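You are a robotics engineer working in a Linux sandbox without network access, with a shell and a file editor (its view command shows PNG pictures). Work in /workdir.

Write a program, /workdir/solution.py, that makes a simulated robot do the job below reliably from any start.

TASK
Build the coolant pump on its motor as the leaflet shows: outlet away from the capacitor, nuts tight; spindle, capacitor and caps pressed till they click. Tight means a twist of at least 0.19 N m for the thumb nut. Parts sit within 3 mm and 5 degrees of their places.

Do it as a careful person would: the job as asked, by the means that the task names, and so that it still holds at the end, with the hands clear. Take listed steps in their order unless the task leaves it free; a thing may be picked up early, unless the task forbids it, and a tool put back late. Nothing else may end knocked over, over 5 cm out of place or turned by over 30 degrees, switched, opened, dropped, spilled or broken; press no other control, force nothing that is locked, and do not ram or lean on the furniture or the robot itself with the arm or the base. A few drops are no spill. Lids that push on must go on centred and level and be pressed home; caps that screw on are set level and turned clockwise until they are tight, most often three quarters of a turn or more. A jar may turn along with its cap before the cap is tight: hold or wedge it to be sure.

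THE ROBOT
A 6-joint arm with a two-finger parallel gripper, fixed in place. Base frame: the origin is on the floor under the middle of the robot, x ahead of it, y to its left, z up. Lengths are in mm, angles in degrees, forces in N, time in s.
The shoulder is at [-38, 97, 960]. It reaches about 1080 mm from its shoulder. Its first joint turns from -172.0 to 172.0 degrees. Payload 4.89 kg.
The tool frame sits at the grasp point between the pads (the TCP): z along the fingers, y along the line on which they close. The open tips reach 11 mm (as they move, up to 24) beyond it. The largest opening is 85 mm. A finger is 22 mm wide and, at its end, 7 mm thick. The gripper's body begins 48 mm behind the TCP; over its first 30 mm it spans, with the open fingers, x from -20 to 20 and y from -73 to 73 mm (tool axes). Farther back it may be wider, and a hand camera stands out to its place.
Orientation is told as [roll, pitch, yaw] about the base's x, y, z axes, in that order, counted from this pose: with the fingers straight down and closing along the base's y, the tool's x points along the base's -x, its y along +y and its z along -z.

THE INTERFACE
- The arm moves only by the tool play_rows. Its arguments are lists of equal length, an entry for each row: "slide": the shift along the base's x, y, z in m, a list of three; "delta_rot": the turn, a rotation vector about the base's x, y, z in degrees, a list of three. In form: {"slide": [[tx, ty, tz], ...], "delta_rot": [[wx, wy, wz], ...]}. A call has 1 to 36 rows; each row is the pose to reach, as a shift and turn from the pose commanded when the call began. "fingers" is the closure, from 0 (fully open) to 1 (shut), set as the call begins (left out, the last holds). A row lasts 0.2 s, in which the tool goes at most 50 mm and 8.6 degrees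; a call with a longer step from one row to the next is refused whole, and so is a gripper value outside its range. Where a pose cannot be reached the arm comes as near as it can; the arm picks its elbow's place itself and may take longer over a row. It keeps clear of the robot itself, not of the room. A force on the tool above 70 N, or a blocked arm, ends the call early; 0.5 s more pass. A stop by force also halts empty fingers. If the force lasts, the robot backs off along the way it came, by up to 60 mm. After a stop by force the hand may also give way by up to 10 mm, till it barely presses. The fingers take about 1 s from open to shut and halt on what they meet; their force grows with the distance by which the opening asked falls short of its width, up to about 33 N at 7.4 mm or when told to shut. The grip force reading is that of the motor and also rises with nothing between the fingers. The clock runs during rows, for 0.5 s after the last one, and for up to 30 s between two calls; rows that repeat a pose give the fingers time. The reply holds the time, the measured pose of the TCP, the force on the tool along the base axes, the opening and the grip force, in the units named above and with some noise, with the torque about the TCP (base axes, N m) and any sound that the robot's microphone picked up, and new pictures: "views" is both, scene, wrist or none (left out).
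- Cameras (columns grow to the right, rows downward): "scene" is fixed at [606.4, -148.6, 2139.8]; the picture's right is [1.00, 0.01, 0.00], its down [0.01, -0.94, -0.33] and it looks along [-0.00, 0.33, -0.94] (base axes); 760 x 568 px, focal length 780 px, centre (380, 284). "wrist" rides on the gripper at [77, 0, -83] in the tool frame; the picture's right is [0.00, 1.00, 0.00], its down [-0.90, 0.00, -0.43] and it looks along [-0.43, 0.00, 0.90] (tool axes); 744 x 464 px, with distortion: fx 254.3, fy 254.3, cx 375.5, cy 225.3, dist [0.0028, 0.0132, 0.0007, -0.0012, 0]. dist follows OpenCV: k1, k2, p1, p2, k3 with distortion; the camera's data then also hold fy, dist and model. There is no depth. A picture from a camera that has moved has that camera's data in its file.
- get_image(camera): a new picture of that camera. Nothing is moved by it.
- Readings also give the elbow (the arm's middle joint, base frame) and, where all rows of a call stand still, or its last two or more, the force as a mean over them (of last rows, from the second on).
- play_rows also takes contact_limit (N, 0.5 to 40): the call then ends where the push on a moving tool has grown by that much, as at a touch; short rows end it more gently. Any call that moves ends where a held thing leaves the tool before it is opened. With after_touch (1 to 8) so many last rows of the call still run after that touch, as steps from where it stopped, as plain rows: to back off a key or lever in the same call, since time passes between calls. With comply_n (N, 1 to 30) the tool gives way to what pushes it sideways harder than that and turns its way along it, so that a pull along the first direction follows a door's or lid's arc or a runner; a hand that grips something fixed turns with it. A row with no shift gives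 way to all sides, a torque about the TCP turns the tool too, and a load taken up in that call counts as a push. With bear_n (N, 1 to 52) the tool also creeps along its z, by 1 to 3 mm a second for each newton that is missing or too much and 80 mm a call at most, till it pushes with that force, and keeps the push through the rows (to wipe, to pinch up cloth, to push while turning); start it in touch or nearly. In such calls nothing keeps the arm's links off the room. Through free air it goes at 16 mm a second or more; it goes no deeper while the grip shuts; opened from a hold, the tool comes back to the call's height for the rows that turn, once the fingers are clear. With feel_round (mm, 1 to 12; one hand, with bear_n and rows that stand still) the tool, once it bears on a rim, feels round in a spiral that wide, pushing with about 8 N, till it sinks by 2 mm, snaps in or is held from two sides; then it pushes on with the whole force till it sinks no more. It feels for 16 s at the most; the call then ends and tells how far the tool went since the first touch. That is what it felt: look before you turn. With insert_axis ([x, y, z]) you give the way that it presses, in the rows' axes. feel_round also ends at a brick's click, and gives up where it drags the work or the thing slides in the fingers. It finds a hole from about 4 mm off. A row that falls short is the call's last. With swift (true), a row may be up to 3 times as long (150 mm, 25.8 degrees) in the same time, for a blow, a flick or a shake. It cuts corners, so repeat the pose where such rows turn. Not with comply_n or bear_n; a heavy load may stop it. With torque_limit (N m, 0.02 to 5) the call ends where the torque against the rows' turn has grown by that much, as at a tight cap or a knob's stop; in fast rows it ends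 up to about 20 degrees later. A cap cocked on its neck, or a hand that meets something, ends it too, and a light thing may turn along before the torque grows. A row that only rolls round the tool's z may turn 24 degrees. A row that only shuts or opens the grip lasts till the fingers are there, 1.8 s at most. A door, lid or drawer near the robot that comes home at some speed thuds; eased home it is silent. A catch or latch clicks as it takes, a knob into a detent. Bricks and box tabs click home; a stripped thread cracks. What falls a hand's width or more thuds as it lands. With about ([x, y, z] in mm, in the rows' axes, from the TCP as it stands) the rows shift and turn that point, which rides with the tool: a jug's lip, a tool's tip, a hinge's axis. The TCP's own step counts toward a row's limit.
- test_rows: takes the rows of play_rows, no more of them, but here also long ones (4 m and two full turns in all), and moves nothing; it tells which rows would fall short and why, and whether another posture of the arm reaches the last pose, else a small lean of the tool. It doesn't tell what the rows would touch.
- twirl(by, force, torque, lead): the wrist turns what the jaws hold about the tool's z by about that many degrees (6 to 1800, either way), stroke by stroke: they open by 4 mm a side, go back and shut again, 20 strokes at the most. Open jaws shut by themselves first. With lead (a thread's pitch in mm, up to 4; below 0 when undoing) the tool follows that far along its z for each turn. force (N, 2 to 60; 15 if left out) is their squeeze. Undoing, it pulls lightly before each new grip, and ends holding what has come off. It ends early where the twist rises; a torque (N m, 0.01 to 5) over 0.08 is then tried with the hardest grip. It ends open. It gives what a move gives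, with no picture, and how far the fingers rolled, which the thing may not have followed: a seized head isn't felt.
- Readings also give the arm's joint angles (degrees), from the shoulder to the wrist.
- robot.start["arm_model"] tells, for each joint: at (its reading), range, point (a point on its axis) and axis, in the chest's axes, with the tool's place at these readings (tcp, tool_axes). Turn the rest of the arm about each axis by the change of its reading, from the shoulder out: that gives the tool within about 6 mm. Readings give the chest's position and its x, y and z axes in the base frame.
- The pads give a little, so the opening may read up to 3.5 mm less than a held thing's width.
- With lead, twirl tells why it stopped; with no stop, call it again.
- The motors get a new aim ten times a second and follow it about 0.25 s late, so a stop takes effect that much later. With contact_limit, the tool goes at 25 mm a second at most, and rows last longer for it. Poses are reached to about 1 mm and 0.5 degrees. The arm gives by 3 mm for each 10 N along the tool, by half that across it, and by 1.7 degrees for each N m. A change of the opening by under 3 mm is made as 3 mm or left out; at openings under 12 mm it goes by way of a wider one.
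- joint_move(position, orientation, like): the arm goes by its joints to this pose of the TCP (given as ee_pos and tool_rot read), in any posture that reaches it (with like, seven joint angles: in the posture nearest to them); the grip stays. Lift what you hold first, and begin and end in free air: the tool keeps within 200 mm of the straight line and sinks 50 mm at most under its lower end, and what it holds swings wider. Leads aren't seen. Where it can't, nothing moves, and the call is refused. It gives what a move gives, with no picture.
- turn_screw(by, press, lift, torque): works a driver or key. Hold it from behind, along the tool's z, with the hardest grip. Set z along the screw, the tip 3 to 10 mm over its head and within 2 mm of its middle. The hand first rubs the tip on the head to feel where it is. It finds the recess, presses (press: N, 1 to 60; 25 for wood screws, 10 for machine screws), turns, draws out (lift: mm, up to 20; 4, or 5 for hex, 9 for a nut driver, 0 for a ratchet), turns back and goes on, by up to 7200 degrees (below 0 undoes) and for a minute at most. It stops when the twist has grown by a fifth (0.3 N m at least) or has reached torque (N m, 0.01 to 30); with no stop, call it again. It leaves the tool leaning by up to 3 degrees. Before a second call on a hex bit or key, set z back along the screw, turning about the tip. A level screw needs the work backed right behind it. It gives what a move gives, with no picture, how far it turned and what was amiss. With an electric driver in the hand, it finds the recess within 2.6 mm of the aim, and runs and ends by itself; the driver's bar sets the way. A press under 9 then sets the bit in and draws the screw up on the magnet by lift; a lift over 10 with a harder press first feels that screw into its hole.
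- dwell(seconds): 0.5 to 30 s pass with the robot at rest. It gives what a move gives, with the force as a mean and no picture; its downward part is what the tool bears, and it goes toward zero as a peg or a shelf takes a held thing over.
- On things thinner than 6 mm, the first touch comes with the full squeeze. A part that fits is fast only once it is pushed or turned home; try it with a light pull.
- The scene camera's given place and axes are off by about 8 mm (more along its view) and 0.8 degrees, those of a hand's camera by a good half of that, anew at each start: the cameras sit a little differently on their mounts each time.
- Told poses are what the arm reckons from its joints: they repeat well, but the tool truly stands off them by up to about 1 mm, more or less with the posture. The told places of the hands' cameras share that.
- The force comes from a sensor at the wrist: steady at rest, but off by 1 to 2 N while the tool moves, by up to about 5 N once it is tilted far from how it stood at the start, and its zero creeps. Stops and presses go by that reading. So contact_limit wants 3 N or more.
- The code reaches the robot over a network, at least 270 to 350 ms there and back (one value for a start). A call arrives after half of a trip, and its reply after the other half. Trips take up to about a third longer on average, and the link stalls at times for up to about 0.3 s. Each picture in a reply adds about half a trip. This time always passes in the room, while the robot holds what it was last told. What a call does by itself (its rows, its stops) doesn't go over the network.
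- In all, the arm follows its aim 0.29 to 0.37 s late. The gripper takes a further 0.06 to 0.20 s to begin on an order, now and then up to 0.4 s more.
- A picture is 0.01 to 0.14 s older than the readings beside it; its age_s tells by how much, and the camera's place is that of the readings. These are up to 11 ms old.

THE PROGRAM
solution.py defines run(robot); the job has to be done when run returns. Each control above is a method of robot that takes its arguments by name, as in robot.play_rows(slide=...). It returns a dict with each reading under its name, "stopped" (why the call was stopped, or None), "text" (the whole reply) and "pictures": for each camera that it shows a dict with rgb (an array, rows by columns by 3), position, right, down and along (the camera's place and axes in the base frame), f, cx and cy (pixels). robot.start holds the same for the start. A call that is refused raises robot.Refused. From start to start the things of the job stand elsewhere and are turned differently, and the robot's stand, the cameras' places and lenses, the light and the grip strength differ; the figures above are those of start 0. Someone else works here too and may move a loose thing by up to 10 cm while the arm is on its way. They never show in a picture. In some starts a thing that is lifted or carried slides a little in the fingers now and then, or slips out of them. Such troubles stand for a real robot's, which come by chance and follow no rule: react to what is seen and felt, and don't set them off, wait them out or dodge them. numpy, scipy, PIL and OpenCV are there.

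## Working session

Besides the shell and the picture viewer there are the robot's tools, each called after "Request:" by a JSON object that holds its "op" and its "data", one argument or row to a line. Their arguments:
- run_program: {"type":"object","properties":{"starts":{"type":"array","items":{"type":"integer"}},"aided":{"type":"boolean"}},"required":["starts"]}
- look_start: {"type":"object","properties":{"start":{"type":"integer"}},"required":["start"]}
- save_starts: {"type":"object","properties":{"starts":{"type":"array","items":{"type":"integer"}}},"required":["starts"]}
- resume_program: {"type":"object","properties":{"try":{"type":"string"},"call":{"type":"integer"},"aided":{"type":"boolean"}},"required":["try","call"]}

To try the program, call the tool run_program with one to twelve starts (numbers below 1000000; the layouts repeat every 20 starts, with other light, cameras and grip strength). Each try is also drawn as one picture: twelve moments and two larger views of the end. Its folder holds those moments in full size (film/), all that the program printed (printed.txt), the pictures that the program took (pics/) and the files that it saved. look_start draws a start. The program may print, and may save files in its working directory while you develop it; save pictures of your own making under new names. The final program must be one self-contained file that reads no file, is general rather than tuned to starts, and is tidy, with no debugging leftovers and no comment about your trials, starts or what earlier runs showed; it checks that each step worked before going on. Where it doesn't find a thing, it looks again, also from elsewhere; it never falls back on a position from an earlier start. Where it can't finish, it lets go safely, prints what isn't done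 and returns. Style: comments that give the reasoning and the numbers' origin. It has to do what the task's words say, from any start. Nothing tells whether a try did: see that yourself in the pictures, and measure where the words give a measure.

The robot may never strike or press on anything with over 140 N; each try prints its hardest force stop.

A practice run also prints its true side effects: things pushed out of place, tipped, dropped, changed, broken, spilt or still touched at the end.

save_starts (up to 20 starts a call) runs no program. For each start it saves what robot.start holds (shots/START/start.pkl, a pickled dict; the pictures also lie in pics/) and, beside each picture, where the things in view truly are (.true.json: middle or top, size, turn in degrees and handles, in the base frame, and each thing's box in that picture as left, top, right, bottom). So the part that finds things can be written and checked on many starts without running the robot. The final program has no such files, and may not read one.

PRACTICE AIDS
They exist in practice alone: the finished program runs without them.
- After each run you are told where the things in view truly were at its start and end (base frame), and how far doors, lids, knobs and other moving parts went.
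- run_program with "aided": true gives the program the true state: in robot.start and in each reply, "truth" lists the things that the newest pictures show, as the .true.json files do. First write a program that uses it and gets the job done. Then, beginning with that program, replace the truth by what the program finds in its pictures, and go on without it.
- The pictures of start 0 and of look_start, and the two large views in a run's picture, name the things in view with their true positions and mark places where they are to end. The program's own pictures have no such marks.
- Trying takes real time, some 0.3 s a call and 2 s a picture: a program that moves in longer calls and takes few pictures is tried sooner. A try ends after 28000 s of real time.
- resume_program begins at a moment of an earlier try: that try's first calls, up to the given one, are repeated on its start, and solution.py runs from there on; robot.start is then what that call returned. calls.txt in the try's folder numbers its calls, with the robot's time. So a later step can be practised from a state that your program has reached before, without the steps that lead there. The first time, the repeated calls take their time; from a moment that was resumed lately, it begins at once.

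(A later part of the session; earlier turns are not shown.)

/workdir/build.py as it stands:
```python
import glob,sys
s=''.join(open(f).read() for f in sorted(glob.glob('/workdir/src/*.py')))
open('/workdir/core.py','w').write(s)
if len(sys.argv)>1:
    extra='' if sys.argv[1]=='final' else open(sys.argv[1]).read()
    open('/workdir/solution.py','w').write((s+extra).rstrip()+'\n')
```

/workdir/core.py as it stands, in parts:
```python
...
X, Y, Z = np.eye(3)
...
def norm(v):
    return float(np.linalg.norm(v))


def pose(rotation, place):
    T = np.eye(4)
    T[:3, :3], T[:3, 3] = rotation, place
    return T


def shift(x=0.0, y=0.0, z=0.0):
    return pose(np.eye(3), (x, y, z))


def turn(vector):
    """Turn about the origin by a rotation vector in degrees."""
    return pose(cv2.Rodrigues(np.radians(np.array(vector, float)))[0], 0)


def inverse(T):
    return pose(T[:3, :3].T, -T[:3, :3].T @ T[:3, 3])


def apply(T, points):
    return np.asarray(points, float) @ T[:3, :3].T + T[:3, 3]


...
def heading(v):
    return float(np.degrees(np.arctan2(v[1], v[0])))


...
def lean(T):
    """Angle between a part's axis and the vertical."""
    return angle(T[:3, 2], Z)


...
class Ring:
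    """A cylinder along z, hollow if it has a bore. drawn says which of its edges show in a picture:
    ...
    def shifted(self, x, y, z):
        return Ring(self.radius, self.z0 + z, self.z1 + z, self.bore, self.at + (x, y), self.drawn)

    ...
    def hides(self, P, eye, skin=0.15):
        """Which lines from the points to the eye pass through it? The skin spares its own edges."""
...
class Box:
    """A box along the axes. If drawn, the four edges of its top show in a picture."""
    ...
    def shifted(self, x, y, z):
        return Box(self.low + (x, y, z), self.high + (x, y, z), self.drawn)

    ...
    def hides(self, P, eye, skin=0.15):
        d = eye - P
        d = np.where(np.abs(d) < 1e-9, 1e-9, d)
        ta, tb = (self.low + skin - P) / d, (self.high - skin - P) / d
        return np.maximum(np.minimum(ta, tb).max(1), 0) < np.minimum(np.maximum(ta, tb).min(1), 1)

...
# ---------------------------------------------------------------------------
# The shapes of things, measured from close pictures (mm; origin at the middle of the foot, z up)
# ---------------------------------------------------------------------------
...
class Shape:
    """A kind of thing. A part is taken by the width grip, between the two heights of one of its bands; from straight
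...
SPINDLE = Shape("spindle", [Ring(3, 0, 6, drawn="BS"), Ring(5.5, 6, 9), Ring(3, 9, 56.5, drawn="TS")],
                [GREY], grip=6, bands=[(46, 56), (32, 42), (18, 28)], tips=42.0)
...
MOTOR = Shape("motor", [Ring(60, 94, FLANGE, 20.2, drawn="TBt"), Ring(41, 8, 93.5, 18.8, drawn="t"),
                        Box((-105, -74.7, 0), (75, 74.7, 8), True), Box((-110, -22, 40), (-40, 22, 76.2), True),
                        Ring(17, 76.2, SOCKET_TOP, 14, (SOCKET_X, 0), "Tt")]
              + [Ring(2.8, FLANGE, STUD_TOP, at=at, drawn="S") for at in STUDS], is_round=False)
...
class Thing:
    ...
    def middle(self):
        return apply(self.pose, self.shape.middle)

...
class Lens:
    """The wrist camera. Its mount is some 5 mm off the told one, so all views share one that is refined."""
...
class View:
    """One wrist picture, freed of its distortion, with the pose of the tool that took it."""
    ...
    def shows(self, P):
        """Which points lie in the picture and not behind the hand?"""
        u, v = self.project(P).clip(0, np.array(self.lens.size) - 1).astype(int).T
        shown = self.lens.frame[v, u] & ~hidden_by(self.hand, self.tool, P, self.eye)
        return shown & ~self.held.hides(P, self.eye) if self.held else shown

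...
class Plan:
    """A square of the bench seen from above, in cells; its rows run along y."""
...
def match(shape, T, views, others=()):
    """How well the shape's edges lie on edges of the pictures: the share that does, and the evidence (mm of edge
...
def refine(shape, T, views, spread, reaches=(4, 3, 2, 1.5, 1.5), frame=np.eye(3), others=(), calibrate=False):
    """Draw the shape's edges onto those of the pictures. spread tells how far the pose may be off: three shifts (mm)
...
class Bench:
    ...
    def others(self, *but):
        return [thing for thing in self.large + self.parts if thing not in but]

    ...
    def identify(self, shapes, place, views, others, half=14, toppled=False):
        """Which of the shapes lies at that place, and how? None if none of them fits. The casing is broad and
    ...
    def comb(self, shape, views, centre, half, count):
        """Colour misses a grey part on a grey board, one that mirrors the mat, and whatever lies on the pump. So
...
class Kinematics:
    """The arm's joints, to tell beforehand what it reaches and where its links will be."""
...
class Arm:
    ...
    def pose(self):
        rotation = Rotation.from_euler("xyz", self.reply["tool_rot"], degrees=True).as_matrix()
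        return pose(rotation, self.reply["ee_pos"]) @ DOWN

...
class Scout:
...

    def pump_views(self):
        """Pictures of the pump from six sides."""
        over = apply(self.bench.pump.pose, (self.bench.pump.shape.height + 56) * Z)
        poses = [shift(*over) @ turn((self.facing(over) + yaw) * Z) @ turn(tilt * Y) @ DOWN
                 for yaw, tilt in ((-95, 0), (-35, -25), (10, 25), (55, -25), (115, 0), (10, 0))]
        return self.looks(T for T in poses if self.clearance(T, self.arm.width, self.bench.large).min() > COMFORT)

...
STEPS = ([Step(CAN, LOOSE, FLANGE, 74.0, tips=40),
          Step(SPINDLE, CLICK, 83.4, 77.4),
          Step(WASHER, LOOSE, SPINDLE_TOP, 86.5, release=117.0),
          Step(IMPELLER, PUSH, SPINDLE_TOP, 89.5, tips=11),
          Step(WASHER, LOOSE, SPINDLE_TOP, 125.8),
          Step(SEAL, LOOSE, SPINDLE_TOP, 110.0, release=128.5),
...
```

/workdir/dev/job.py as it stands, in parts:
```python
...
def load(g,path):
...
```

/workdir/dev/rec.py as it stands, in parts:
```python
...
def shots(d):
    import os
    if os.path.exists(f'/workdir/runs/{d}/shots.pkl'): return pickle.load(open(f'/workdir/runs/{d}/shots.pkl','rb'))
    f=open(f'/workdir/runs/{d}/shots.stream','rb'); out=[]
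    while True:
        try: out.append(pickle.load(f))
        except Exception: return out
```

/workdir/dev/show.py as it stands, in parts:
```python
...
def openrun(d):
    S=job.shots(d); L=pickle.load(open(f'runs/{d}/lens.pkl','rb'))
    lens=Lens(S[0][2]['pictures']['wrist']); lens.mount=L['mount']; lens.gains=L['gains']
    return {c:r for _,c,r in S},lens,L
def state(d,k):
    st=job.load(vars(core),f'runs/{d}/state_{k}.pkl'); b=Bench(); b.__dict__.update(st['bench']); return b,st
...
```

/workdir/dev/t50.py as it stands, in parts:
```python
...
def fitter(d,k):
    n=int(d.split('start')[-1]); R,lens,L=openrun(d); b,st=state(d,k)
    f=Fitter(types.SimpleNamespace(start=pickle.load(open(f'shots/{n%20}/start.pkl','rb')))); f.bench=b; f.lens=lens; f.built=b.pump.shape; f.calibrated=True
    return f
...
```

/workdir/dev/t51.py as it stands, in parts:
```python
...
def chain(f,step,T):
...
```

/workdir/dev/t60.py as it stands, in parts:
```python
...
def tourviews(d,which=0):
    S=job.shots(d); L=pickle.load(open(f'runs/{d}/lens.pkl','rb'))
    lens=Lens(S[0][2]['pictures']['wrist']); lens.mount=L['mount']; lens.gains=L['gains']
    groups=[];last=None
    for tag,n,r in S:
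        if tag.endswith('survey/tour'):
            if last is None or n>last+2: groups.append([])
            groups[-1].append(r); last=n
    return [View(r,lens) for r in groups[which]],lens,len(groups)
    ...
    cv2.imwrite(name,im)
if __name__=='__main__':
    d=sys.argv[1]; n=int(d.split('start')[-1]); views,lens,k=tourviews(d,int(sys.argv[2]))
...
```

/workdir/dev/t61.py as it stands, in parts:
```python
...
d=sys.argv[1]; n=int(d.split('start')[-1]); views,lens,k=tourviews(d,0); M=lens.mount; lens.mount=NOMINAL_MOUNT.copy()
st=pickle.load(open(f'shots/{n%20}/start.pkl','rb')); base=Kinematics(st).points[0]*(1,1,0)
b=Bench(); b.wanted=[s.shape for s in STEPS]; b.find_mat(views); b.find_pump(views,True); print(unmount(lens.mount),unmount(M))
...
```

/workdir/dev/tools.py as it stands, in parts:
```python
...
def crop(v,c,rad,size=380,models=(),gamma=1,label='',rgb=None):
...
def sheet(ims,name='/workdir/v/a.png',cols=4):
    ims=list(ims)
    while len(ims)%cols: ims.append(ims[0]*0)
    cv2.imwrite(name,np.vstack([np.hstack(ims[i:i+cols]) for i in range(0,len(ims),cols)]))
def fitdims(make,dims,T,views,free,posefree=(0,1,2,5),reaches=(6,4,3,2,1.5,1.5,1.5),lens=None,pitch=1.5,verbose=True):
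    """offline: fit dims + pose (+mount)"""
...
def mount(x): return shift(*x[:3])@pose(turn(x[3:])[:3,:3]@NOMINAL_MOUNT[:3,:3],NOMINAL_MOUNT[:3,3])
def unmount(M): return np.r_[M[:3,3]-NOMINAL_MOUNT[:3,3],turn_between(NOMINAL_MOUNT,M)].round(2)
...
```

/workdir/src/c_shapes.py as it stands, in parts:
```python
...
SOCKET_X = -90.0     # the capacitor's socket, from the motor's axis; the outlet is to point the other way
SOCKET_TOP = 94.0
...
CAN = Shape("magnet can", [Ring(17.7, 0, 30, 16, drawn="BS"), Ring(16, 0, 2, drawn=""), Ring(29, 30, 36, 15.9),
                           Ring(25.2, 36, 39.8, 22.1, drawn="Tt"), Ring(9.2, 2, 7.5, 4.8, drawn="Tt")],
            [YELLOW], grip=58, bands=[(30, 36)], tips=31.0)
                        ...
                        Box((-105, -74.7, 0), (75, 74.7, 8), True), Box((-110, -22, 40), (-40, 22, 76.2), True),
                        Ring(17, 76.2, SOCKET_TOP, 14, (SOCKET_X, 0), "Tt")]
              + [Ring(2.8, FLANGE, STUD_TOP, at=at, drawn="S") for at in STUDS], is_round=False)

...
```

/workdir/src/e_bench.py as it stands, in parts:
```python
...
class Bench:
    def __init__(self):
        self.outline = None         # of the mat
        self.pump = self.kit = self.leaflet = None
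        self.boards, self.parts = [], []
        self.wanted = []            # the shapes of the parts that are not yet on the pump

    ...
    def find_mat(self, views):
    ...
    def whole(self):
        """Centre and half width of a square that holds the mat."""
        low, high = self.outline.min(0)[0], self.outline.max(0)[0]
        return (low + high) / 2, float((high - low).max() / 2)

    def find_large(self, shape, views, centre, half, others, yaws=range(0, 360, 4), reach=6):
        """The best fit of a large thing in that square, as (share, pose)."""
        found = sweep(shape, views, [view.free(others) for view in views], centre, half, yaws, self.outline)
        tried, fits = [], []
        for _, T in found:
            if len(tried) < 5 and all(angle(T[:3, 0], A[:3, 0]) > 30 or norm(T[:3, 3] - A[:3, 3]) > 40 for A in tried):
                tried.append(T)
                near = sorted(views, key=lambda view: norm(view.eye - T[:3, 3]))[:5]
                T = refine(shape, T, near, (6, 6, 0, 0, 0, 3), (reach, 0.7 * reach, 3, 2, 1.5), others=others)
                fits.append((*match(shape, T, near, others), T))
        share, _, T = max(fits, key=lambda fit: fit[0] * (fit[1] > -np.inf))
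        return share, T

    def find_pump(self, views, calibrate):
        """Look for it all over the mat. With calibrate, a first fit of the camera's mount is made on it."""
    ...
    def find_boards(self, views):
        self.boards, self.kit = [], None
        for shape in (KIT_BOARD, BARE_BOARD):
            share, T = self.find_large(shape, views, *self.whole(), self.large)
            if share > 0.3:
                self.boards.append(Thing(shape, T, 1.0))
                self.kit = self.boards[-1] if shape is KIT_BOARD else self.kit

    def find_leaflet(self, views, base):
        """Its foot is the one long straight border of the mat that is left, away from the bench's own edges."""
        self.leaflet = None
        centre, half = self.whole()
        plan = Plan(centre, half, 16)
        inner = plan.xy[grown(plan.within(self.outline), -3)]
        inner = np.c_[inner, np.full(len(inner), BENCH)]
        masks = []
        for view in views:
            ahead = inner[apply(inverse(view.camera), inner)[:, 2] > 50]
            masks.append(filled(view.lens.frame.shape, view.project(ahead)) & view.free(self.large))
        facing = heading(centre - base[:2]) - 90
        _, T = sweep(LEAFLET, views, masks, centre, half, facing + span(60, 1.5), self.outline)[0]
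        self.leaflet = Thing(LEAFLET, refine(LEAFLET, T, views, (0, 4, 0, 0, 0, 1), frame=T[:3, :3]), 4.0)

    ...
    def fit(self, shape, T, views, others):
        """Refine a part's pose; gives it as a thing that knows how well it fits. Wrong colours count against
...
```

```bash
cd /workdir && python3 - <<'E'
from dev.ed import *
sub('src/e_bench.py',"""        share, _, T = max(fits, key=lambda fit: fit[0] * (fit[1] > -np.inf))
""","""        # The share alone would favour a pose at which most of the thing is hidden.
        share, _, T = max(fits, key=lambda fit: (max(fit[1], 0), fit[0]))
""")
sub('src/e_bench.py',"""        self.boards, self.kit = [], None
        for shape in""","""        self.boards, self.kit, self.leaflet = [], None, None
        for shape in""")
sub('src/e_bench.py',"""        self.leaflet = None
        centre, half = self.whole()
        plan = Plan(centre, half, 16)""","""        centre, half = self.whole()
        plan = Plan(centre, half, 16)""")
E
python3 build.py; cat > dev/t62.py <<'E'
from dev.t60 import *
import multiprocessing as mp,os,json
def g(d):
  cv2.setNumThreads(1); out=[]
  try:
    n=int(d.split('start')[-1]); k=tourviews(d,0)[2]
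    for which in sorted({0,k-1}):
        views,lens,k=tourviews(d,which); t=time.time()
        st=pickle.load(open(f'shots/{n%20}/start.pkl','rb')); base=Kinematics(st).points[0]*(1,1,0)
        b=Bench(); b.wanted=[s.shape for s in STEPS]; b.find_mat(views)
        if which: b.pump=state(d,1)[0].pump if os.path.exists(f'runs/{d}/state_1.pkl') else None
        b.find_pump(views,False)
        fl=b.find_large; sh=[]
        def w(*a,**k):
            r=fl(*a,**k); sh.append(round(r[0],2)); return r
        b.find_large=w
        b.find_boards(views); b.find_leaflet(views,base)
        out.append((n%20,f"{d} {which} {len(views)} "+' '.join(str(x.pose[:2,3].round().astype(int)) for x in b.large)+f" {sh} {heading(b.leaflet.pose[:3,0]):.0f} {time.time()-t:.0f}s"))
  except Exception as e: out.append((99,d+repr(e)))
  return out
if __name__=='__main__':
    ds=[d for d in sorted(os.listdir('runs')) if d[:3]>='026' and os.path.exists(f'runs/{d}/lens.pkl')]
    with mp.Pool(2) as P: R=sum(P.map(g,ds,1),[])
    for n,s in sorted(R): print(n,s)
E
time python3 -m dev.t62
```

```text
4 031_start64 0 11 [452 457] [568 600] [267 583] [620 205] [0.57, 0.56] -34 6s
4 031_start64 14 11 [452 457] [568 599] [267 583] [620 204] [0.58, 0.57] -34 7s
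5 031_start65 0 11 [446 319] [664 520] [293 477] [679 159] [0.59, 0.56] -40 6s
5 031_start65 13 10 [445 319] [664 520] [293 477] [679 158] [0.61, 0.53] -40 7s
6 031_start66 0 8 [632 501] [723 615] [381 614] [770 275] [0.57, 0.6] -37 4s
6 031_start66 11 6 [632 501] [728 612] [381 614] [770 276] [0.59, 0.6] -37 5s
7 031_start67 0 7 [537 546] [704 676] [345 703] [751 347] [0.57, 0.7] -48 4s
7 031_start67 9 7 [537 545] [704 676] [345 702] [751 347] [0.56, 0.69] -47 5s
8 032_start68 0 10 [574 464] [604 608] [362 583] [710 155] [0.6, 0.61] -50 5s
8 032_start68 1 10 [574 464] [604 608] [362 583] [710 155] [0.61, 0.61] -50 6s
9 032_start69 0 9 [544 585] [644 648] [306 658] [736 320] [0.63, 0.6] -43 5s
9 032_start69 2 9 [545 585] [644 648] [306 658] [736 320] [0.6, 0.57] -43 5s
10 032_start70 0 9 [523 452] [695 619] [314 640] [699 275] [0.5, 0.55] -37 4s
10 032_start70 3 8 [523 452] [700 616] [314 640] [699 276] [0.5, 0.57] -37 4s
11 032_start71 0 10 [521 396] [647 575] [349 567] [736 221] [0.58, 0.61] -43 5s
11 032_start71 1 9 [521 397] [647 575] [349 567] [735 221] [0.57, 0.61] -43 6s
12 032_start72 0 10 [492 283] [643 463] [289 505] [658 142] [0.58, 0.59] -46 5s
12 032_start72 1 10 [492 283] [644 460] [289 506] [658 142] [0.61, 0.6] -46 5s
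13 032_start73 0 11 [508 327] [697 388] [306 574] [626  96] [0.59, 0.63] -54 6s
13 032_start73 2 11 [508 327] [697 388] [306 574] [626  96] [0.58, 0.62] -54 7s
14 032_start74 0 12 [379 348] [507 603] [172 520] [613 173] [0.62, 0.58] -53 6s
14 032_start74 1 11 [378 348] [507 603] [172 520] [613 173] [0.62, 0.61] -53 7s
15 032_start75 0 10 [544 530] [660 648] [317 602] [740 280] [0.54, 0.59] -36 6s
15 032_start75 2 8 [543 530] [660 648] [316 603] [740 281] [0.54, 0.56] -36 5s
99 026_start0IndexError('list index out of range')
99 026_start12IndexError('list index out of range')
99 026_start14IndexError('list index out of range')
99 026_start1IndexError('list index out of range')
99 026_start4IndexError('list index out of range')
99 026_start7IndexError('list index out of range')
99 026_start8IndexError('list index out of range')
99 026_start9IndexError('list index out of range')
99 027_start41IndexError('list index out of range')
99 027_start42IndexError('list index out of range')
99 027_start43IndexError('list index out of range')
99 027_start44IndexError('list index out of range')
99 027_start45IndexError('list index out of range')
99 027_start46IndexError('list index out of range')
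99 027_start49IndexError('list index out of range')
99 027_start50IndexError('list index out of range')
99 027_start51IndexError('list index out of range')
99 027_start52IndexError('list index out of range')
99 027_start55IndexError('list index out of range')
99 027_start56IndexError('list index out of range')
99 028_start43IndexError('list index out of range')
99 029_start47IndexError('list index out of range')
99 029_start48IndexError('list index out of range')
99 029_start49IndexError('list index out of range')
99 029_start53IndexError('list index out of range')
99 029_start54IndexError('list index out of range')
99 029_start56IndexError('list index out of range')
99 029_start57IndexError('list index out of range')
99 029_start58IndexError('list index out of range')
99 029_start59IndexError('list index out of range')
99 029_start60IndexError('list index out of range')
99 029_start62IndexError('list index out of range')
99 029_start63IndexError('list index out of range')
99 030_start47IndexError('list index out of range')
99 030_start48IndexError('list index out of range')
99 030_start49IndexError('list index out of range')
99 030_start53IndexError('list index out of range')
99 030_start56IndexError('list index out of range')
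99 030_start57IndexError('list index out of range')
99 030_start58IndexError('list index out of range')
99 030_start59IndexError('list index out of range')
99 030_start60IndexError('list index out of range')
99 030_start62IndexError('list index out of range')
99 030_start63IndexError('list index out of range')
real	1m16.707s
user	2m14.001s
sys	0m5.624s
```

```bash
cd /workdir && python3 - <<'E'
from dev.ed import *
sub('dev/t60.py',"if tag.endswith('survey/tour'):","if tag.endswith('survey/tour') or tag.endswith('survey') and abs(r['ee_pos'][2]-1050)<2 and abs(r['tool_rot'][0])+abs(r['tool_rot'][1])<2:")
sub('dev/t62.py',"for which in sorted({0,k-1}):","for which in [0]:")
sub('dev/t62.py',"d[:3]>='026'","'026'<=d[:3]<'031'")
E
time python3 -m dev.t62
```

```text
0 026_start0 0 8 [594 382] [856 424] [369 570] [803 188] [0.54, 0.52] -33 4s
0 030_start60 0 9 [593 380] [860 420] [370 568] [804 186] [0.51, 0.62] -33 4s
1 026_start1 0 11 [528 447] [636 544] [268 564] [640 181] [0.58, 0.67] -35 5s
1 027_start41 0 10 [529 449] [636 547] [268 566] [642 183] [0.6, 0.69] -35 5s
2 027_start42 0 9 [313 441] [544 708] [227 704] [579 246] [0.54, 0.57] -36 5s
2 030_start62 0 10 [314 440] [544 708] [228 704] [579 245] [0.57, 0.57] -36 5s
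3 027_start43 0 8 [496 370] [751 571] [319 688] [740 283] [0.6, 0.66] -33 4s
3 028_start43 0 10 [496 370] [756 568] [319 688] [740 283] [0.6, 0.63] -33 5s
3 029_start63 0 1 [497 376] [749 581] [319 687] [740 294] [0.49, 0.74] -32 1s
3 030_start63 0 8 [496 370] [748 572] [318 687] [739 284] [0.51, 0.6] -33 5s
4 026_start4 0 10 [451 456] [564 600] [266 581] [619 205] [0.58, 0.64] -34 5s
4 027_start44 0 11 [451 457] [567 599] [267 582] [619 204] [0.6, 0.58] -34 5s
5 027_start45 0 11 [445 318] [660 520] [292 475] [677 158] [0.55, 0.59] -40 5s
6 027_start46 0 9 [632 501] [724 616] [381 614] [770 276] [0.61, 0.63] -37 4s
7 026_start7 0 9 [535 545] [701 673] [342 701] [747 347] [0.55, 0.53] -47 5s
7 029_start47 0 1 [529 544] [300 616] [339 698] [422 465] [0.48, 0.36] -59 1s
7 030_start47 0 8 [536 546] [705 673] [343 703] [748 348] [0.58, 0.59] -48 4s
8 026_start8 0 10 [572 464] [604 604] [360 582] [708 155] [0.57, 0.59] -49 5s
8 029_start48 0 1 [568 470] [348 424] [707 158] [0.24, 0.73] -131 1s
8 030_start48 0 9 [572 464] [605 604] [360 583] [708 155] [0.58, 0.59] -49 5s
9 026_start9 0 9 [544 585] [644 648] [306 658] [736 320] [0.53, 0.58] -43 5s
9 027_start49 0 8 [544 586] [644 648] [305 659] [736 321] [0.65, 0.65] -43 5s
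9 029_start49 0 1 [542 595] [374 610] [314 633] [727 316] [0.47, 0.47] -47 1s
9 030_start49 0 8 [544 586] [644 648] [306 659] [736 321] [0.65, 0.64] -43 4s
10 027_start50 0 9 [523 453] [696 620] [313 640] [699 276] [0.63, 0.64] -37 5s
11 027_start51 0 10 [520 396] [648 572] [348 566] [735 221] [0.53, 0.55] -43 5s
12 026_start12 0 10 [496 286] [648 464] [290 508] [662 143] [0.39, 0.43] -45 5s
12 027_start52 0 11 [492 282] [644 460] [290 504] [658 140] [0.61, 0.57] -46 5s
13 029_start53 0 1 [513 332] [705 400] [309 581] [449 242] [0.45, 0.52] -54 1s
13 030_start53 0 11 [507 328] [696 388] [304 574] [625  97] [0.49, 0.59] -54 5s
14 026_start14 0 12 [379 348] [508 600] [171 519] [612 173] [0.64, 0.57] -53 6s
14 029_start54 0 1 [382 346] [531 576] [698 523] [617 171] [0.42, 0.66] -53 1s
15 027_start55 0 8 [543 530] [659 647] [316 602] [740 280] [0.54, 0.56] -36 4s
16 027_start56 0 57 [535 502] [700 720] [394 689] [817  67] [0.37, 0.48] -52 15s
16 029_start56 0 1 [540 521] [855 348] [738 312] [0.27, 0.52] -70 1s
16 030_start56 0 9 [534 507] [683 720] [383 690] [733 310] [0.48, 0.63] -52 5s
17 029_start57 0 1 [458 382] [685 482] [664 170] [0.27, 0.75] -45 1s
17 030_start57 0 11 [459 377] [580 576] [272 562] [662 170] [0.58, 0.58] -45 5s
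18 029_start58 0 1 [512 344] [624 652] [375 582] [148 675] [0.68, 0.44] -41 1s
18 030_start58 0 8 [515 344] [624 652] [376 580] [735 240] [0.6, 0.57] -41 4s
19 030_start59 0 12 [404 364] [603 495] [234 567] [592 168] [0.53, 0.57] -32 6s
99 029_start59Trouble('the motor is not seen')
99 029_start60Trouble('the motor is not seen')
99 029_start62Trouble('the motor is not seen')
real	1m34.742s
user	3m4.286s
sys	0m2.406s
```

```bash
cd /workdir && grep -v "pump d\|tour\|survey \|hold d" runs/032_start69/log.txt | cut -c1-170 | head -70
```

```text
[17 82] pump views
[17 82] recovered [('gnet can', 479.0, 706.0, 763.0, 68)]
[21 128] inspect magnet can -> magnet can at [479.1 705.7 762.3] err [ 0.1 -0.3 -0.7] lean 69/68 sh 0.69 ev 681
[27 154] picked tilt 13.76 slant -55.00 width 58.00
[34 191] set down tilt 35.00 90 at [415.  424.  768.6] err [  0.   -1.  -51.4] lean 89/87
[38 212] inspect magnet can -> magnet can at [417.3 420.1 763.7] err [ 0.3 -0.9  0.7] lean 70/69 sh 0.65 ev 681
[45 244] picked tilt 44.79 slant -25.00 width 56.80
[52 270] set down tilt -25.00 0 at [415. 424. 760.] err [  0.  -1. -50.] lean 0/0
[56 291] inspect magnet can -> magnet can at [415.5 424.4 759.1] err [ 0.5 -0.6 -0.9] lean 0/0 sh 0.65 ev 750
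[62 312] picked tilt -0.00 slant 0.00 width 58.00
[67 338] lower False 98.86 [ 0.6 -0.   0.4] off [0.5 0. ] False
[68 342] lower False 73.36 [ 0.8 -0.1  2.9] off [0.8 0.1] False
[72 350] locate [ 0.4  0.7 -0.6] 0.92 0.57 0.96
[72 350] == state 1 call 72 real 402
[76 368] inspect spindle -> spindle at [341.8 608.2 782. ] err [-0.2  0.2  0. ] lean 0/0 sh 0.57 ev 85
[83 395] picked tilt 0.00 slant 0.00 width 6.00
[83 395] DROP near [481.7 592.2 915. ] from goal [-62.6   7.   91.8]
[86 401] TROUBLE Trouble('the part slipped out of the fingers')
[96 434] recovered [(' spindle', 475.0, 577.0, 757.0, 93)]
[98 472] locate [-0.3  0.5 -1.1] 1.33 0.33 0.00
[102 490] inspect spindle -> None
[106 518] inspect spindle -> impeller at [212.1 697.9 767.5] err [ 0.1 -0.1 -0.5] lean 0/0 sh 0.85 ev 179
[115 600] pump views
[118 633] inspect spindle -> None
[122 684] inspect capacitor -> capacitor at [272.5 829.6 752. ] err [ 0.5  0.6 -0. ] lean 89/90 sh 0.69 ev 251
[125 711] inspect impeller -> impeller at [212.  698.1 767.4] err [-0.   0.1 -0.6] lean 0/0 sh 0.79 ev 165
[154 866] inspect spindle -> capacitor at [483.4 509.7 768.2] err [ 211.4 -319.3   16.2] lean 97/90 sh 0.60 ev 33
[154 866] TROUBLE Trouble('no spindle is to be seen')
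[165 935] recovered [(' spindle', 475.0, 577.0, 757.0, 93)]
[169 982] inspect spindle -> None
[173 1012] inspect spindle -> impeller at [211.9 698.  767.6] err [-0.1  0.  -0.4] lean 0/0 sh 0.81 ev 180
[179 1069] inspect spindle -> None
[185 1128] pump views
[188 1160] inspect spindle -> None
[192 1209] inspect spindle -> impeller at [212.  698.  767.4] err [ 0.   0.  -0.6] lean 0/0 sh 0.82 ev 179
[195 1230] inspect spindle -> None
[199 1264] inspect spindle -> None
[203 1286] inspect capacitor -> capacitor at [272.5 829.7 751.9] err [ 0.5  0.7 -0.1] lean 89/90 sh 0.68 ev 238
[206 1314] inspect impeller -> impeller at [212.  698.1 767.4] err [-0.   0.1 -0.6] lean 0/0 sh 0.79 ev 165
[237 1477] inspect spindle -> impeller at [211.9 697.9 767.7] err [-0.1 -0.1 -0.3] lean 0/0 sh 0.86 ev 184
[237 1477] TROUBLE Trouble('no spindle is to be seen')
[237 1477] Traceback (most recent call last):
  File "/workdir/dev/job.py", line 118, in drive
    try: f.do(g['STEPS'][k])
         ~~~~^^^^^^^^^^^^^^^
  File "solution.py", line 2077, in do
    raise Trouble(f"the {step.shape.name} could not be fitted")
<run_path>.Trouble: the spindle could not be fitted
```

```bash
cd /workdir && cat > dev/t63.py <<'E'
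from dev.show import *
d='032_start69'; R,lens,L=openrun(d); b,st=state(d,1)
c=np.array([475,577,757.]); print(apply(inverse(b.pump.pose),c))
vs=[(n,View(r,lens)) for n,r in R.items() if n>86 and n<190]
vs=[(n,v) for n,v in vs if v.shows(c[None])[0] and not b.pump.hides(c[None],v.eye)[0]]
vs.sort(key=lambda x:norm(x[1].eye-c)); print([(n,round(norm(v.eye-c))) for n,v in vs])
sheet([crop(v,c,70,300,label=n) for n,v in vs[:12]])
E
python3 -m dev.t63
```

```text
[-55.83  41.94  17.2 ]
[(167, 209), (100, 209), (169, 236), (102, 237), (153, 257), (154, 267), (168, 267), (101, 268), (108, 268), (175, 268), (142, 268), (152, 272), (109, 273), (176, 273), (110, 278), (180, 278), (178, 279), (185, 280), (115, 280), (129, 283), (179, 286), (177, 290), (117, 298), (116, 298), (118, 300), (187, 306), (188, 308), (186, 309), (130, 346), (126, 377), (157, 379), (88, 381), (173, 384), (172, 393), (145, 409), (95, 435), (160, 449), (158, 482), (89, 483), (94, 511), (159, 518)]
```

View /workdir/v/a.png

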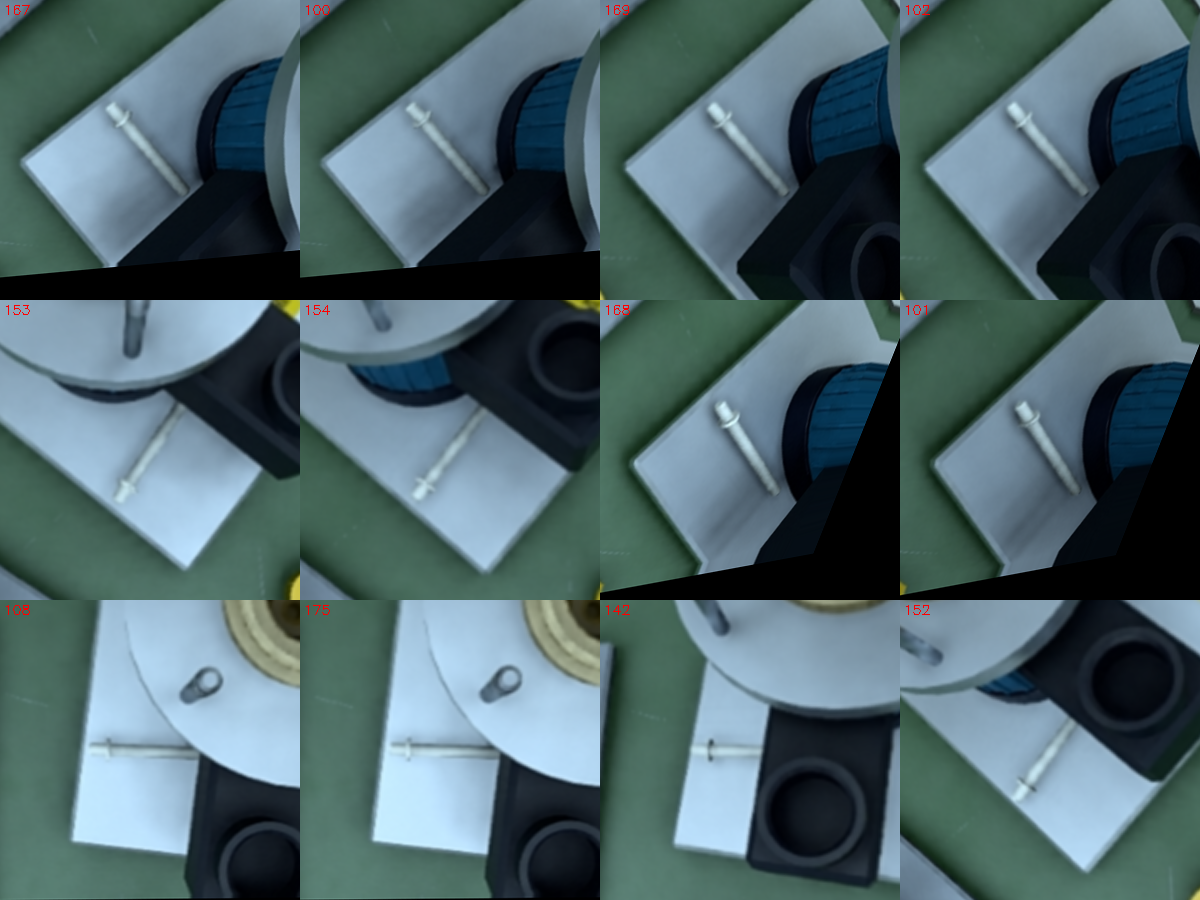

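```bash
cd /workdir && cat > dev/t64.py <<'E'
from dev.show import *
d='032_start69'; R,lens,L=openrun(d); b,st=state(d,1)
c=np.array([475,577,757.]); print(b.pump.pose[:3,3])
vs=[View(R[n],lens) for n in (167,169,153,154,168,152,108,142)]
best=max(((match(SPINDLE,T,vs,[b.pump]),T) for s in (-90,90) for z in (12,14,17) for T in [refine(SPINDLE,b.pump.pose@shift(-56,42,z)@turn(s*Z)@turn(93*Y)@shift(z=-28),vs,(4,4,4,10,10,10),others=[b.pump])]),key=lambda x:x[0][1])
print(best[0],apply(inverse(b.pump.pose)@best[1],SPINDLE.middle),lean(best[1]))
def make(D): return [Box((D['x0'],-D['y'],0),(D['x1'],D['y'],D['z']),True)]
allv=[View(r,lens) for n,r in R.items() if 9<n<18 or 108<n<116 or n in (167,169,153,154,168,152)]
for z in (8,12): fitdims(make,dict(x0=-105,x1=75,y=74.7,z=z),b.pump.pose,allv,['x0','x1','y','z'],posefree=(),reaches=(2,2,1.5,1.5))
P=apply(b.pump.pose,(-105,75,8))
ims=[crop(v,P,25,300,gamma=.8) for v in allv if v.shows(P[None])[0] and not b.pump.hides(P[None]+3*Z,v.eye)[0]][:6]
P=apply(b.pump.pose,(-105,-75,8))
ims+=[crop(v,P,25,300,gamma=.8) for v in allv if v.shows(P[None])[0] and not b.pump.hides(P[None]+3*Z,v.eye)[0]][:6]
sheet(ims)
E
python3 -m dev.t64 | cut -c1-200
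```

```text
[544.35 585.21 739.8 ]
(0.3567004393850227, -59.132208843285206) [-55.58  42.03  15.96] 94.46960732283723
{'x0': -104.38, 'x1': 74.38, 'y': 74.79, 'z': 8.45} [544.35 585.21 739.8 ] 43.67 0.0 [(0.52, 0.4), (0.25, 0.51), (0.38, 0.38), (0.29, 0.45), (0.65, 0.28), (0.53, 0.43), (0.53, 0.37), (0.49, 0.39), (0.
{'x0': -104.49, 'x1': 74.82, 'y': 74.8, 'z': 8.71} [544.35 585.21 739.8 ] 43.67 0.0 [(0.64, 0.38), (0.28, 0.5), (0.24, 0.41), (0.41, 0.43), (0.37, 0.31), (0.53, 0.37), (0.62, 0.34), (0.61, 0.35), (0.3
```

View /workdir/v/a.png

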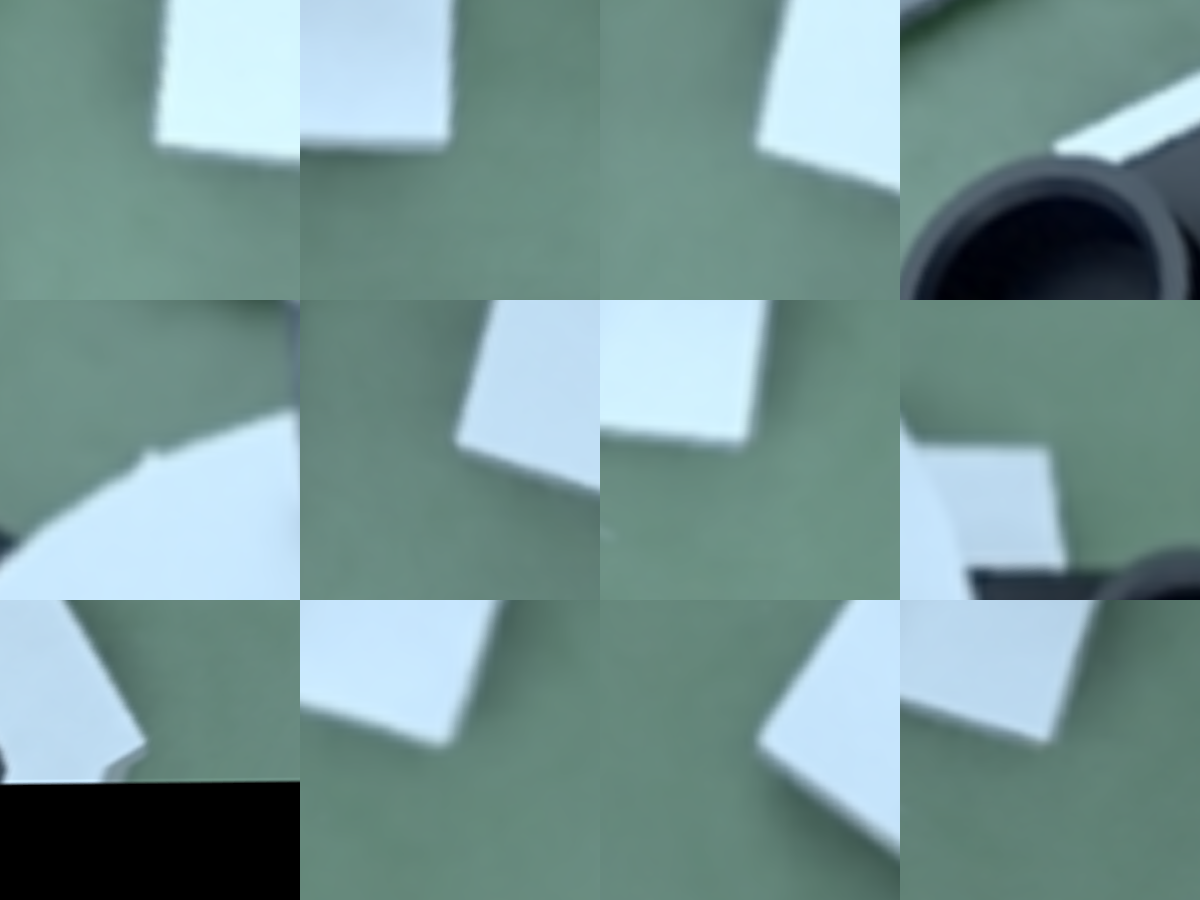

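```bash
cd /workdir && cat > dev/t65.py <<'E'
from dev.show import *
import os,core
class Far(Box):
    def edges(s,eye,pitch):
        out=[]
        for P,t in Box.edges(s,eye,pitch):
            n=np.cross(t[0],Z); n=n*np.sign(n@(P.mean(0)-(s.low+s.high)/2))
            if n@(eye-P.mean(0))<0: out.append((P,t))
        return out or [(np.zeros((1,3)),X[None])]
def pumpviews(d):
    S=job.shots(d); L=pickle.load(open(f'runs/{d}/lens.pkl','rb'))
    lens=Lens(S[0][2]['pictures']['wrist']); lens.mount=L['mount']; lens.gains=L['gains']
    return [View(r,lens) for tag,n,r in S if 'pump_views' in tag and n<25],lens,S
for d in ('032_start68','032_start69','032_start71','032_start72','032_start73','032_start74','032_start75','031_start64','031_start65'):
    vs,lens,S=pumpviews(d); b,st=state(d,1); T=refine(MOTOR,b.pump.pose,vs,(2,2,1,0,0,1))
    D,_=fitdims(lambda D:[Far((-105,-75,0),(75,75,D['z']),True)],dict(z=10),T,vs,['z'],posefree=(),reaches=(3,2,1.5,1.5),verbose=False)
    M0=lens.mount.copy(); res=[]
    for z in (8,12):
        lens.mount=M0.copy(); sh=Shape('m',[s if k!=2 else Box((-105,-74.7 if z==8 else -75,0),(75,74.7 if z==8 else 75,z),True) for k,s in enumerate(MOTOR.solids)],is_round=False)
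        T1=refine(sh,T,vs,(8,8,2,0,0,3),(12,10,8,6,4,3,2,1.5,1.5),calibrate=True); res.append((T1,unmount(lens.mount),match(sh,T1,vs)[0]))
    print(d,'z %.1f'%D['z'],'dT',(res[1][0]-res[0][0])[:3,3],'z',res[0][0][2,3].round(2),'dM',res[1][1]-res[0][1],'%.2f %.2f'%(res[0][2],res[1][2]))
E
python3 -m dev.t65 | cut -c1-200
```

```text
032_start68 z 7.9 dT [ 0.   -0.02 -0.03] z 740.3 dM [-0.02 -0.09 -0.04 -0.03  0.01  0.01] 0.69 0.66
032_start69 z 7.8 dT [ 0.01 -0.02 -0.04] z 739.79 dM [ 0.1  -0.1   0.04 -0.03 -0.02  0.02] 0.71 0.67
032_start71 z 7.6 dT [ 0.01  0.02 -0.07] z 739.91 dM [ 0.14 -0.37  0.09 -0.13 -0.04  0.01] 0.63 0.59
032_start72 z 8.2 dT [ 0.01 -0.   -0.04] z 740.45 dM [ 0.11 -0.26  0.04 -0.08 -0.03 -0.01] 0.63 0.60
032_start73 z 7.8 dT [ 0.01  0.01 -0.04] z 740.01 dM [ 0.17 -0.29  0.09 -0.1  -0.05  0.01] 0.65 0.61
032_start74 z 8.1 dT [ 0.02 -0.03 -0.08] z 740.17 dM [ 0.27 -0.01  0.14  0.   -0.08  0.  ] 0.66 0.63
032_start75 z 8.3 dT [ 0.02 -0.01 -0.06] z 740.04 dM [ 0.11 -0.14  0.05 -0.05 -0.03  0.02] 0.65 0.62
031_start64 z 7.8 dT [ 0.01 -0.   -0.08] z 740.16 dM [ 0.19 -0.07  0.09 -0.01 -0.05 -0.01] 0.65 0.61
031_start65 z 8.2 dT [-0.    0.   -0.06] z 739.99 dM [ 0.07  0.05  0.04  0.01 -0.02  0.02] 0.68 0.65
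```

```bash
cd /workdir && cat > dev/t66.py <<'E'
from dev.show import *
import os
seen=set()
for d in sorted(os.listdir('runs')):
    if d[:3]<'024' or not os.path.exists(f'runs/{d}/state_1.pkl'): continue
    try: S=job.shots(d); b,_=state(d,1)
    except Exception as e: continue
    for _,n,r in S:
        tr=r.get('truth') or []
        m=[t for t in tr if t['name']=='pump motor']
        if not m or norm(np.array(m[0]['centre'])[:2]-b.pump.middle[:2])>25: continue
        for t in tr:
            if t['name'] in ('pump motor','parts board'): continue
            p=apply(inverse(b.pump.pose),t['centre'])
            if -115<p[0]<85 and abs(p[1])<85 and p[2]<60:
                key=(d,t['name'],*np.round(p/5))
                if key not in seen: seen.add(key); print(d,n,t['name'],p.round(0),t.get('tilt'))
E
python3 -m dev.t66 | head -40; python3 -c "
import json;print([t for t in json.load(open('/workdir/shots/9/pics/000_scene.true.json'))][:3] if 1 else 0)" | cut -c1-900
```

```text
030_start48 264 ceramic spindle [-35.  82.  29.] 0
031_start67 104 thrust washer [-69. -46.  13.] 180
031_start67 302 thrust washer [-69. -46.  58.] 180
032_start69 88 ceramic spindle [-56.  42.  17.] 93
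['time_s', 'things']
```

```bash
cd /workdir && python3 - <<'E'
from dev.ed import *
sub('src/c_shapes.py',"""                        Ring(17, 76.2, SOCKET_TOP, 14, (SOCKET_X, 0), "Tt")]
""","""                        Ring(17, 76.2, SOCKET_TOP, 14, (SOCKET_X, 0), "Tt"),
                        Box((-98, -68, 0), (68, 68, 12))]       # things on the base plate lie 4 mm over its rim
""")
E
python3 build.py; cat > dev/t67.py <<'E'
from dev.t51 import *
d='032_start69'; f=fitter(d,1); R,lens,L=openrun(d); b=f.bench
b.pump.shape=f.built=Shape('pump',MOTOR.solids+[s.shifted(0,0,74) for s in CAN.solids],is_round=False)
b.parts=[p for p in b.parts if p.shape is not SPINDLE]
c=np.array([475,577,757.])
for ns in ((100,101,102),(108,109,110),(152,153,154),(113,114,115,116,117,118)):
    vs=[View(R[n],lens) for n in ns if n in R]
    p=b.identify([SPINDLE],c+(3,2,0),vs,b.others()); print(ns,p and (p.middle,lean(p.pose),p.share,p.evidence,p.sure))
    if p: T=p.pose
    print('  comb',[(p.middle,p.evidence) for p in b.comb(SPINDLE,vs,c,130,6)])
T=b.pump.pose@shift(-56,42,16.3)@turn(-90*Z)@turn(93*Y)@shift(z=-28); print(apply(inverse(b.pump.pose),T[:3,3]))
print(chain(f,STEPS[1],T))
E
python3 -m dev.t67
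```

```text
(100, 101, 102) (array([475.25, 577.17, 756.23]), 92.99999850099654, 0.40251730717542933, np.float64(1.4507083216874972), np.False_)
  comb [(array([475.25, 577.18, 756.23]), np.float64(0.8764682669253331))]
(108, 109, 110) None
  comb []
(152, 153, 154) None
  comb []
(113, 114, 115, 116, 117, 118) None
  comb []
[-56.    69.96  17.77]
 [lean 93 direct inf -> goal 93 cost 19.1 tilt 47 slant 140 places 7] [lean 93 direct inf -> goal 74 cost 7.5 tilt -2 slant -95 places 16] [lean 74 direct 6.6 -> goal None cost 3.6 tilt 54 slant -20] 7s
```

```bash
cd /workdir && python3 build.py && awk 'length>120{print FILENAME":"FNR": "length": "$0}' src/*.py | grep -v "log(" ; grep -n "log(" src/*.py | grep -v np.log | cut -c1-120; python3 -m pyflakes core.py 2>&1 | head
```

```text
src/c_shapes.py:78: 123:                                   Box((-82, 52, BOARD), (-8, 68, 20), True), Ring(11.5, 20, 24, at=SEAL_BRIDGE, drawn="T")]
src/c_shapes.py:79: 121:                   + [Ring(6.5, BOARD, 19.5, 3.3 * (at is SPINDLE_POST), at, "") for at in WASHER_POSTS + [SPINDLE_POST]],
src/e_bench.py:274: 121:                 face = view.outline([Box(board.shape.solids[0].low + BOARD * Z, board.shape.solids[0].high)], board.pose)
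src/e_bench.py:292: 122:             marked[marked] = np.min([thing.distance(np.c_[xy, np.full(len(xy), BENCH + z)]) for z in heights], 0) > margin
src/f_arm.py:156: 130:         poses = [T for A, B in zip([self.aim] + poses + poses[-1:], poses + poses[-1:] * 2) for T in steps_between(A, B, 49, 8.5)]
src/h_handler.py:8: 121: TIGHT = -1.2        # the least gap round a grip; a known thing's doubt of 1 mm may be used up, as the hand feels its way
src/h_handler.py:110: 122:             return [part for part in bench.parts if part.shape.looks_like(shape) and not part.stock and part.sure == sure]
src/h_handler.py:308: 122:                 free = min(thing.distance(apply(part.pose, SPINDLE.hull)).min() for thing in things if thing is not board)
src/i_job.py:83: 124:             rests = SPINDLE_RESTS if step.shape is SPINDLE else {k: c for k, c in RESTS.items() if k < lean(part.pose) + 45}
src/i_job.py:206: 121:         """The step's part as two pictures show it on the pump, from the side and from above; None if it is not there."""
src/h_handler.py:256:        log('slide', share - held.share)
src/i_job.py:128:                log('lower', touched, self.foot(held.pose), arm.force, 'off', (inverse(self.place(step,
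src/i_job.py:147:            log('twirl', stop, self.arm.reply['fingers rolled'], self.foot(np.eye(4)), self.arm.reply['
src/i_job.py:173:        log('press touch', self.offered, self.foot(inverse(grip)))
src/i_job.py:177:            log('push', hit, force, self.foot(inverse(grip)), arm.force, arm.width, arm.clicked)
src/i_job.py:180:            log('pressed', self.foot(inverse(grip)))
src/i_job.py:229:        log('locate', (inverse(self.place(step, step.seat)) @ part.pose)[:3, 3], lean(part.pose), part.
src/i_job.py:291:                log('TROUBLE', repr(trouble))
python3.13: No module named pyflakes
```

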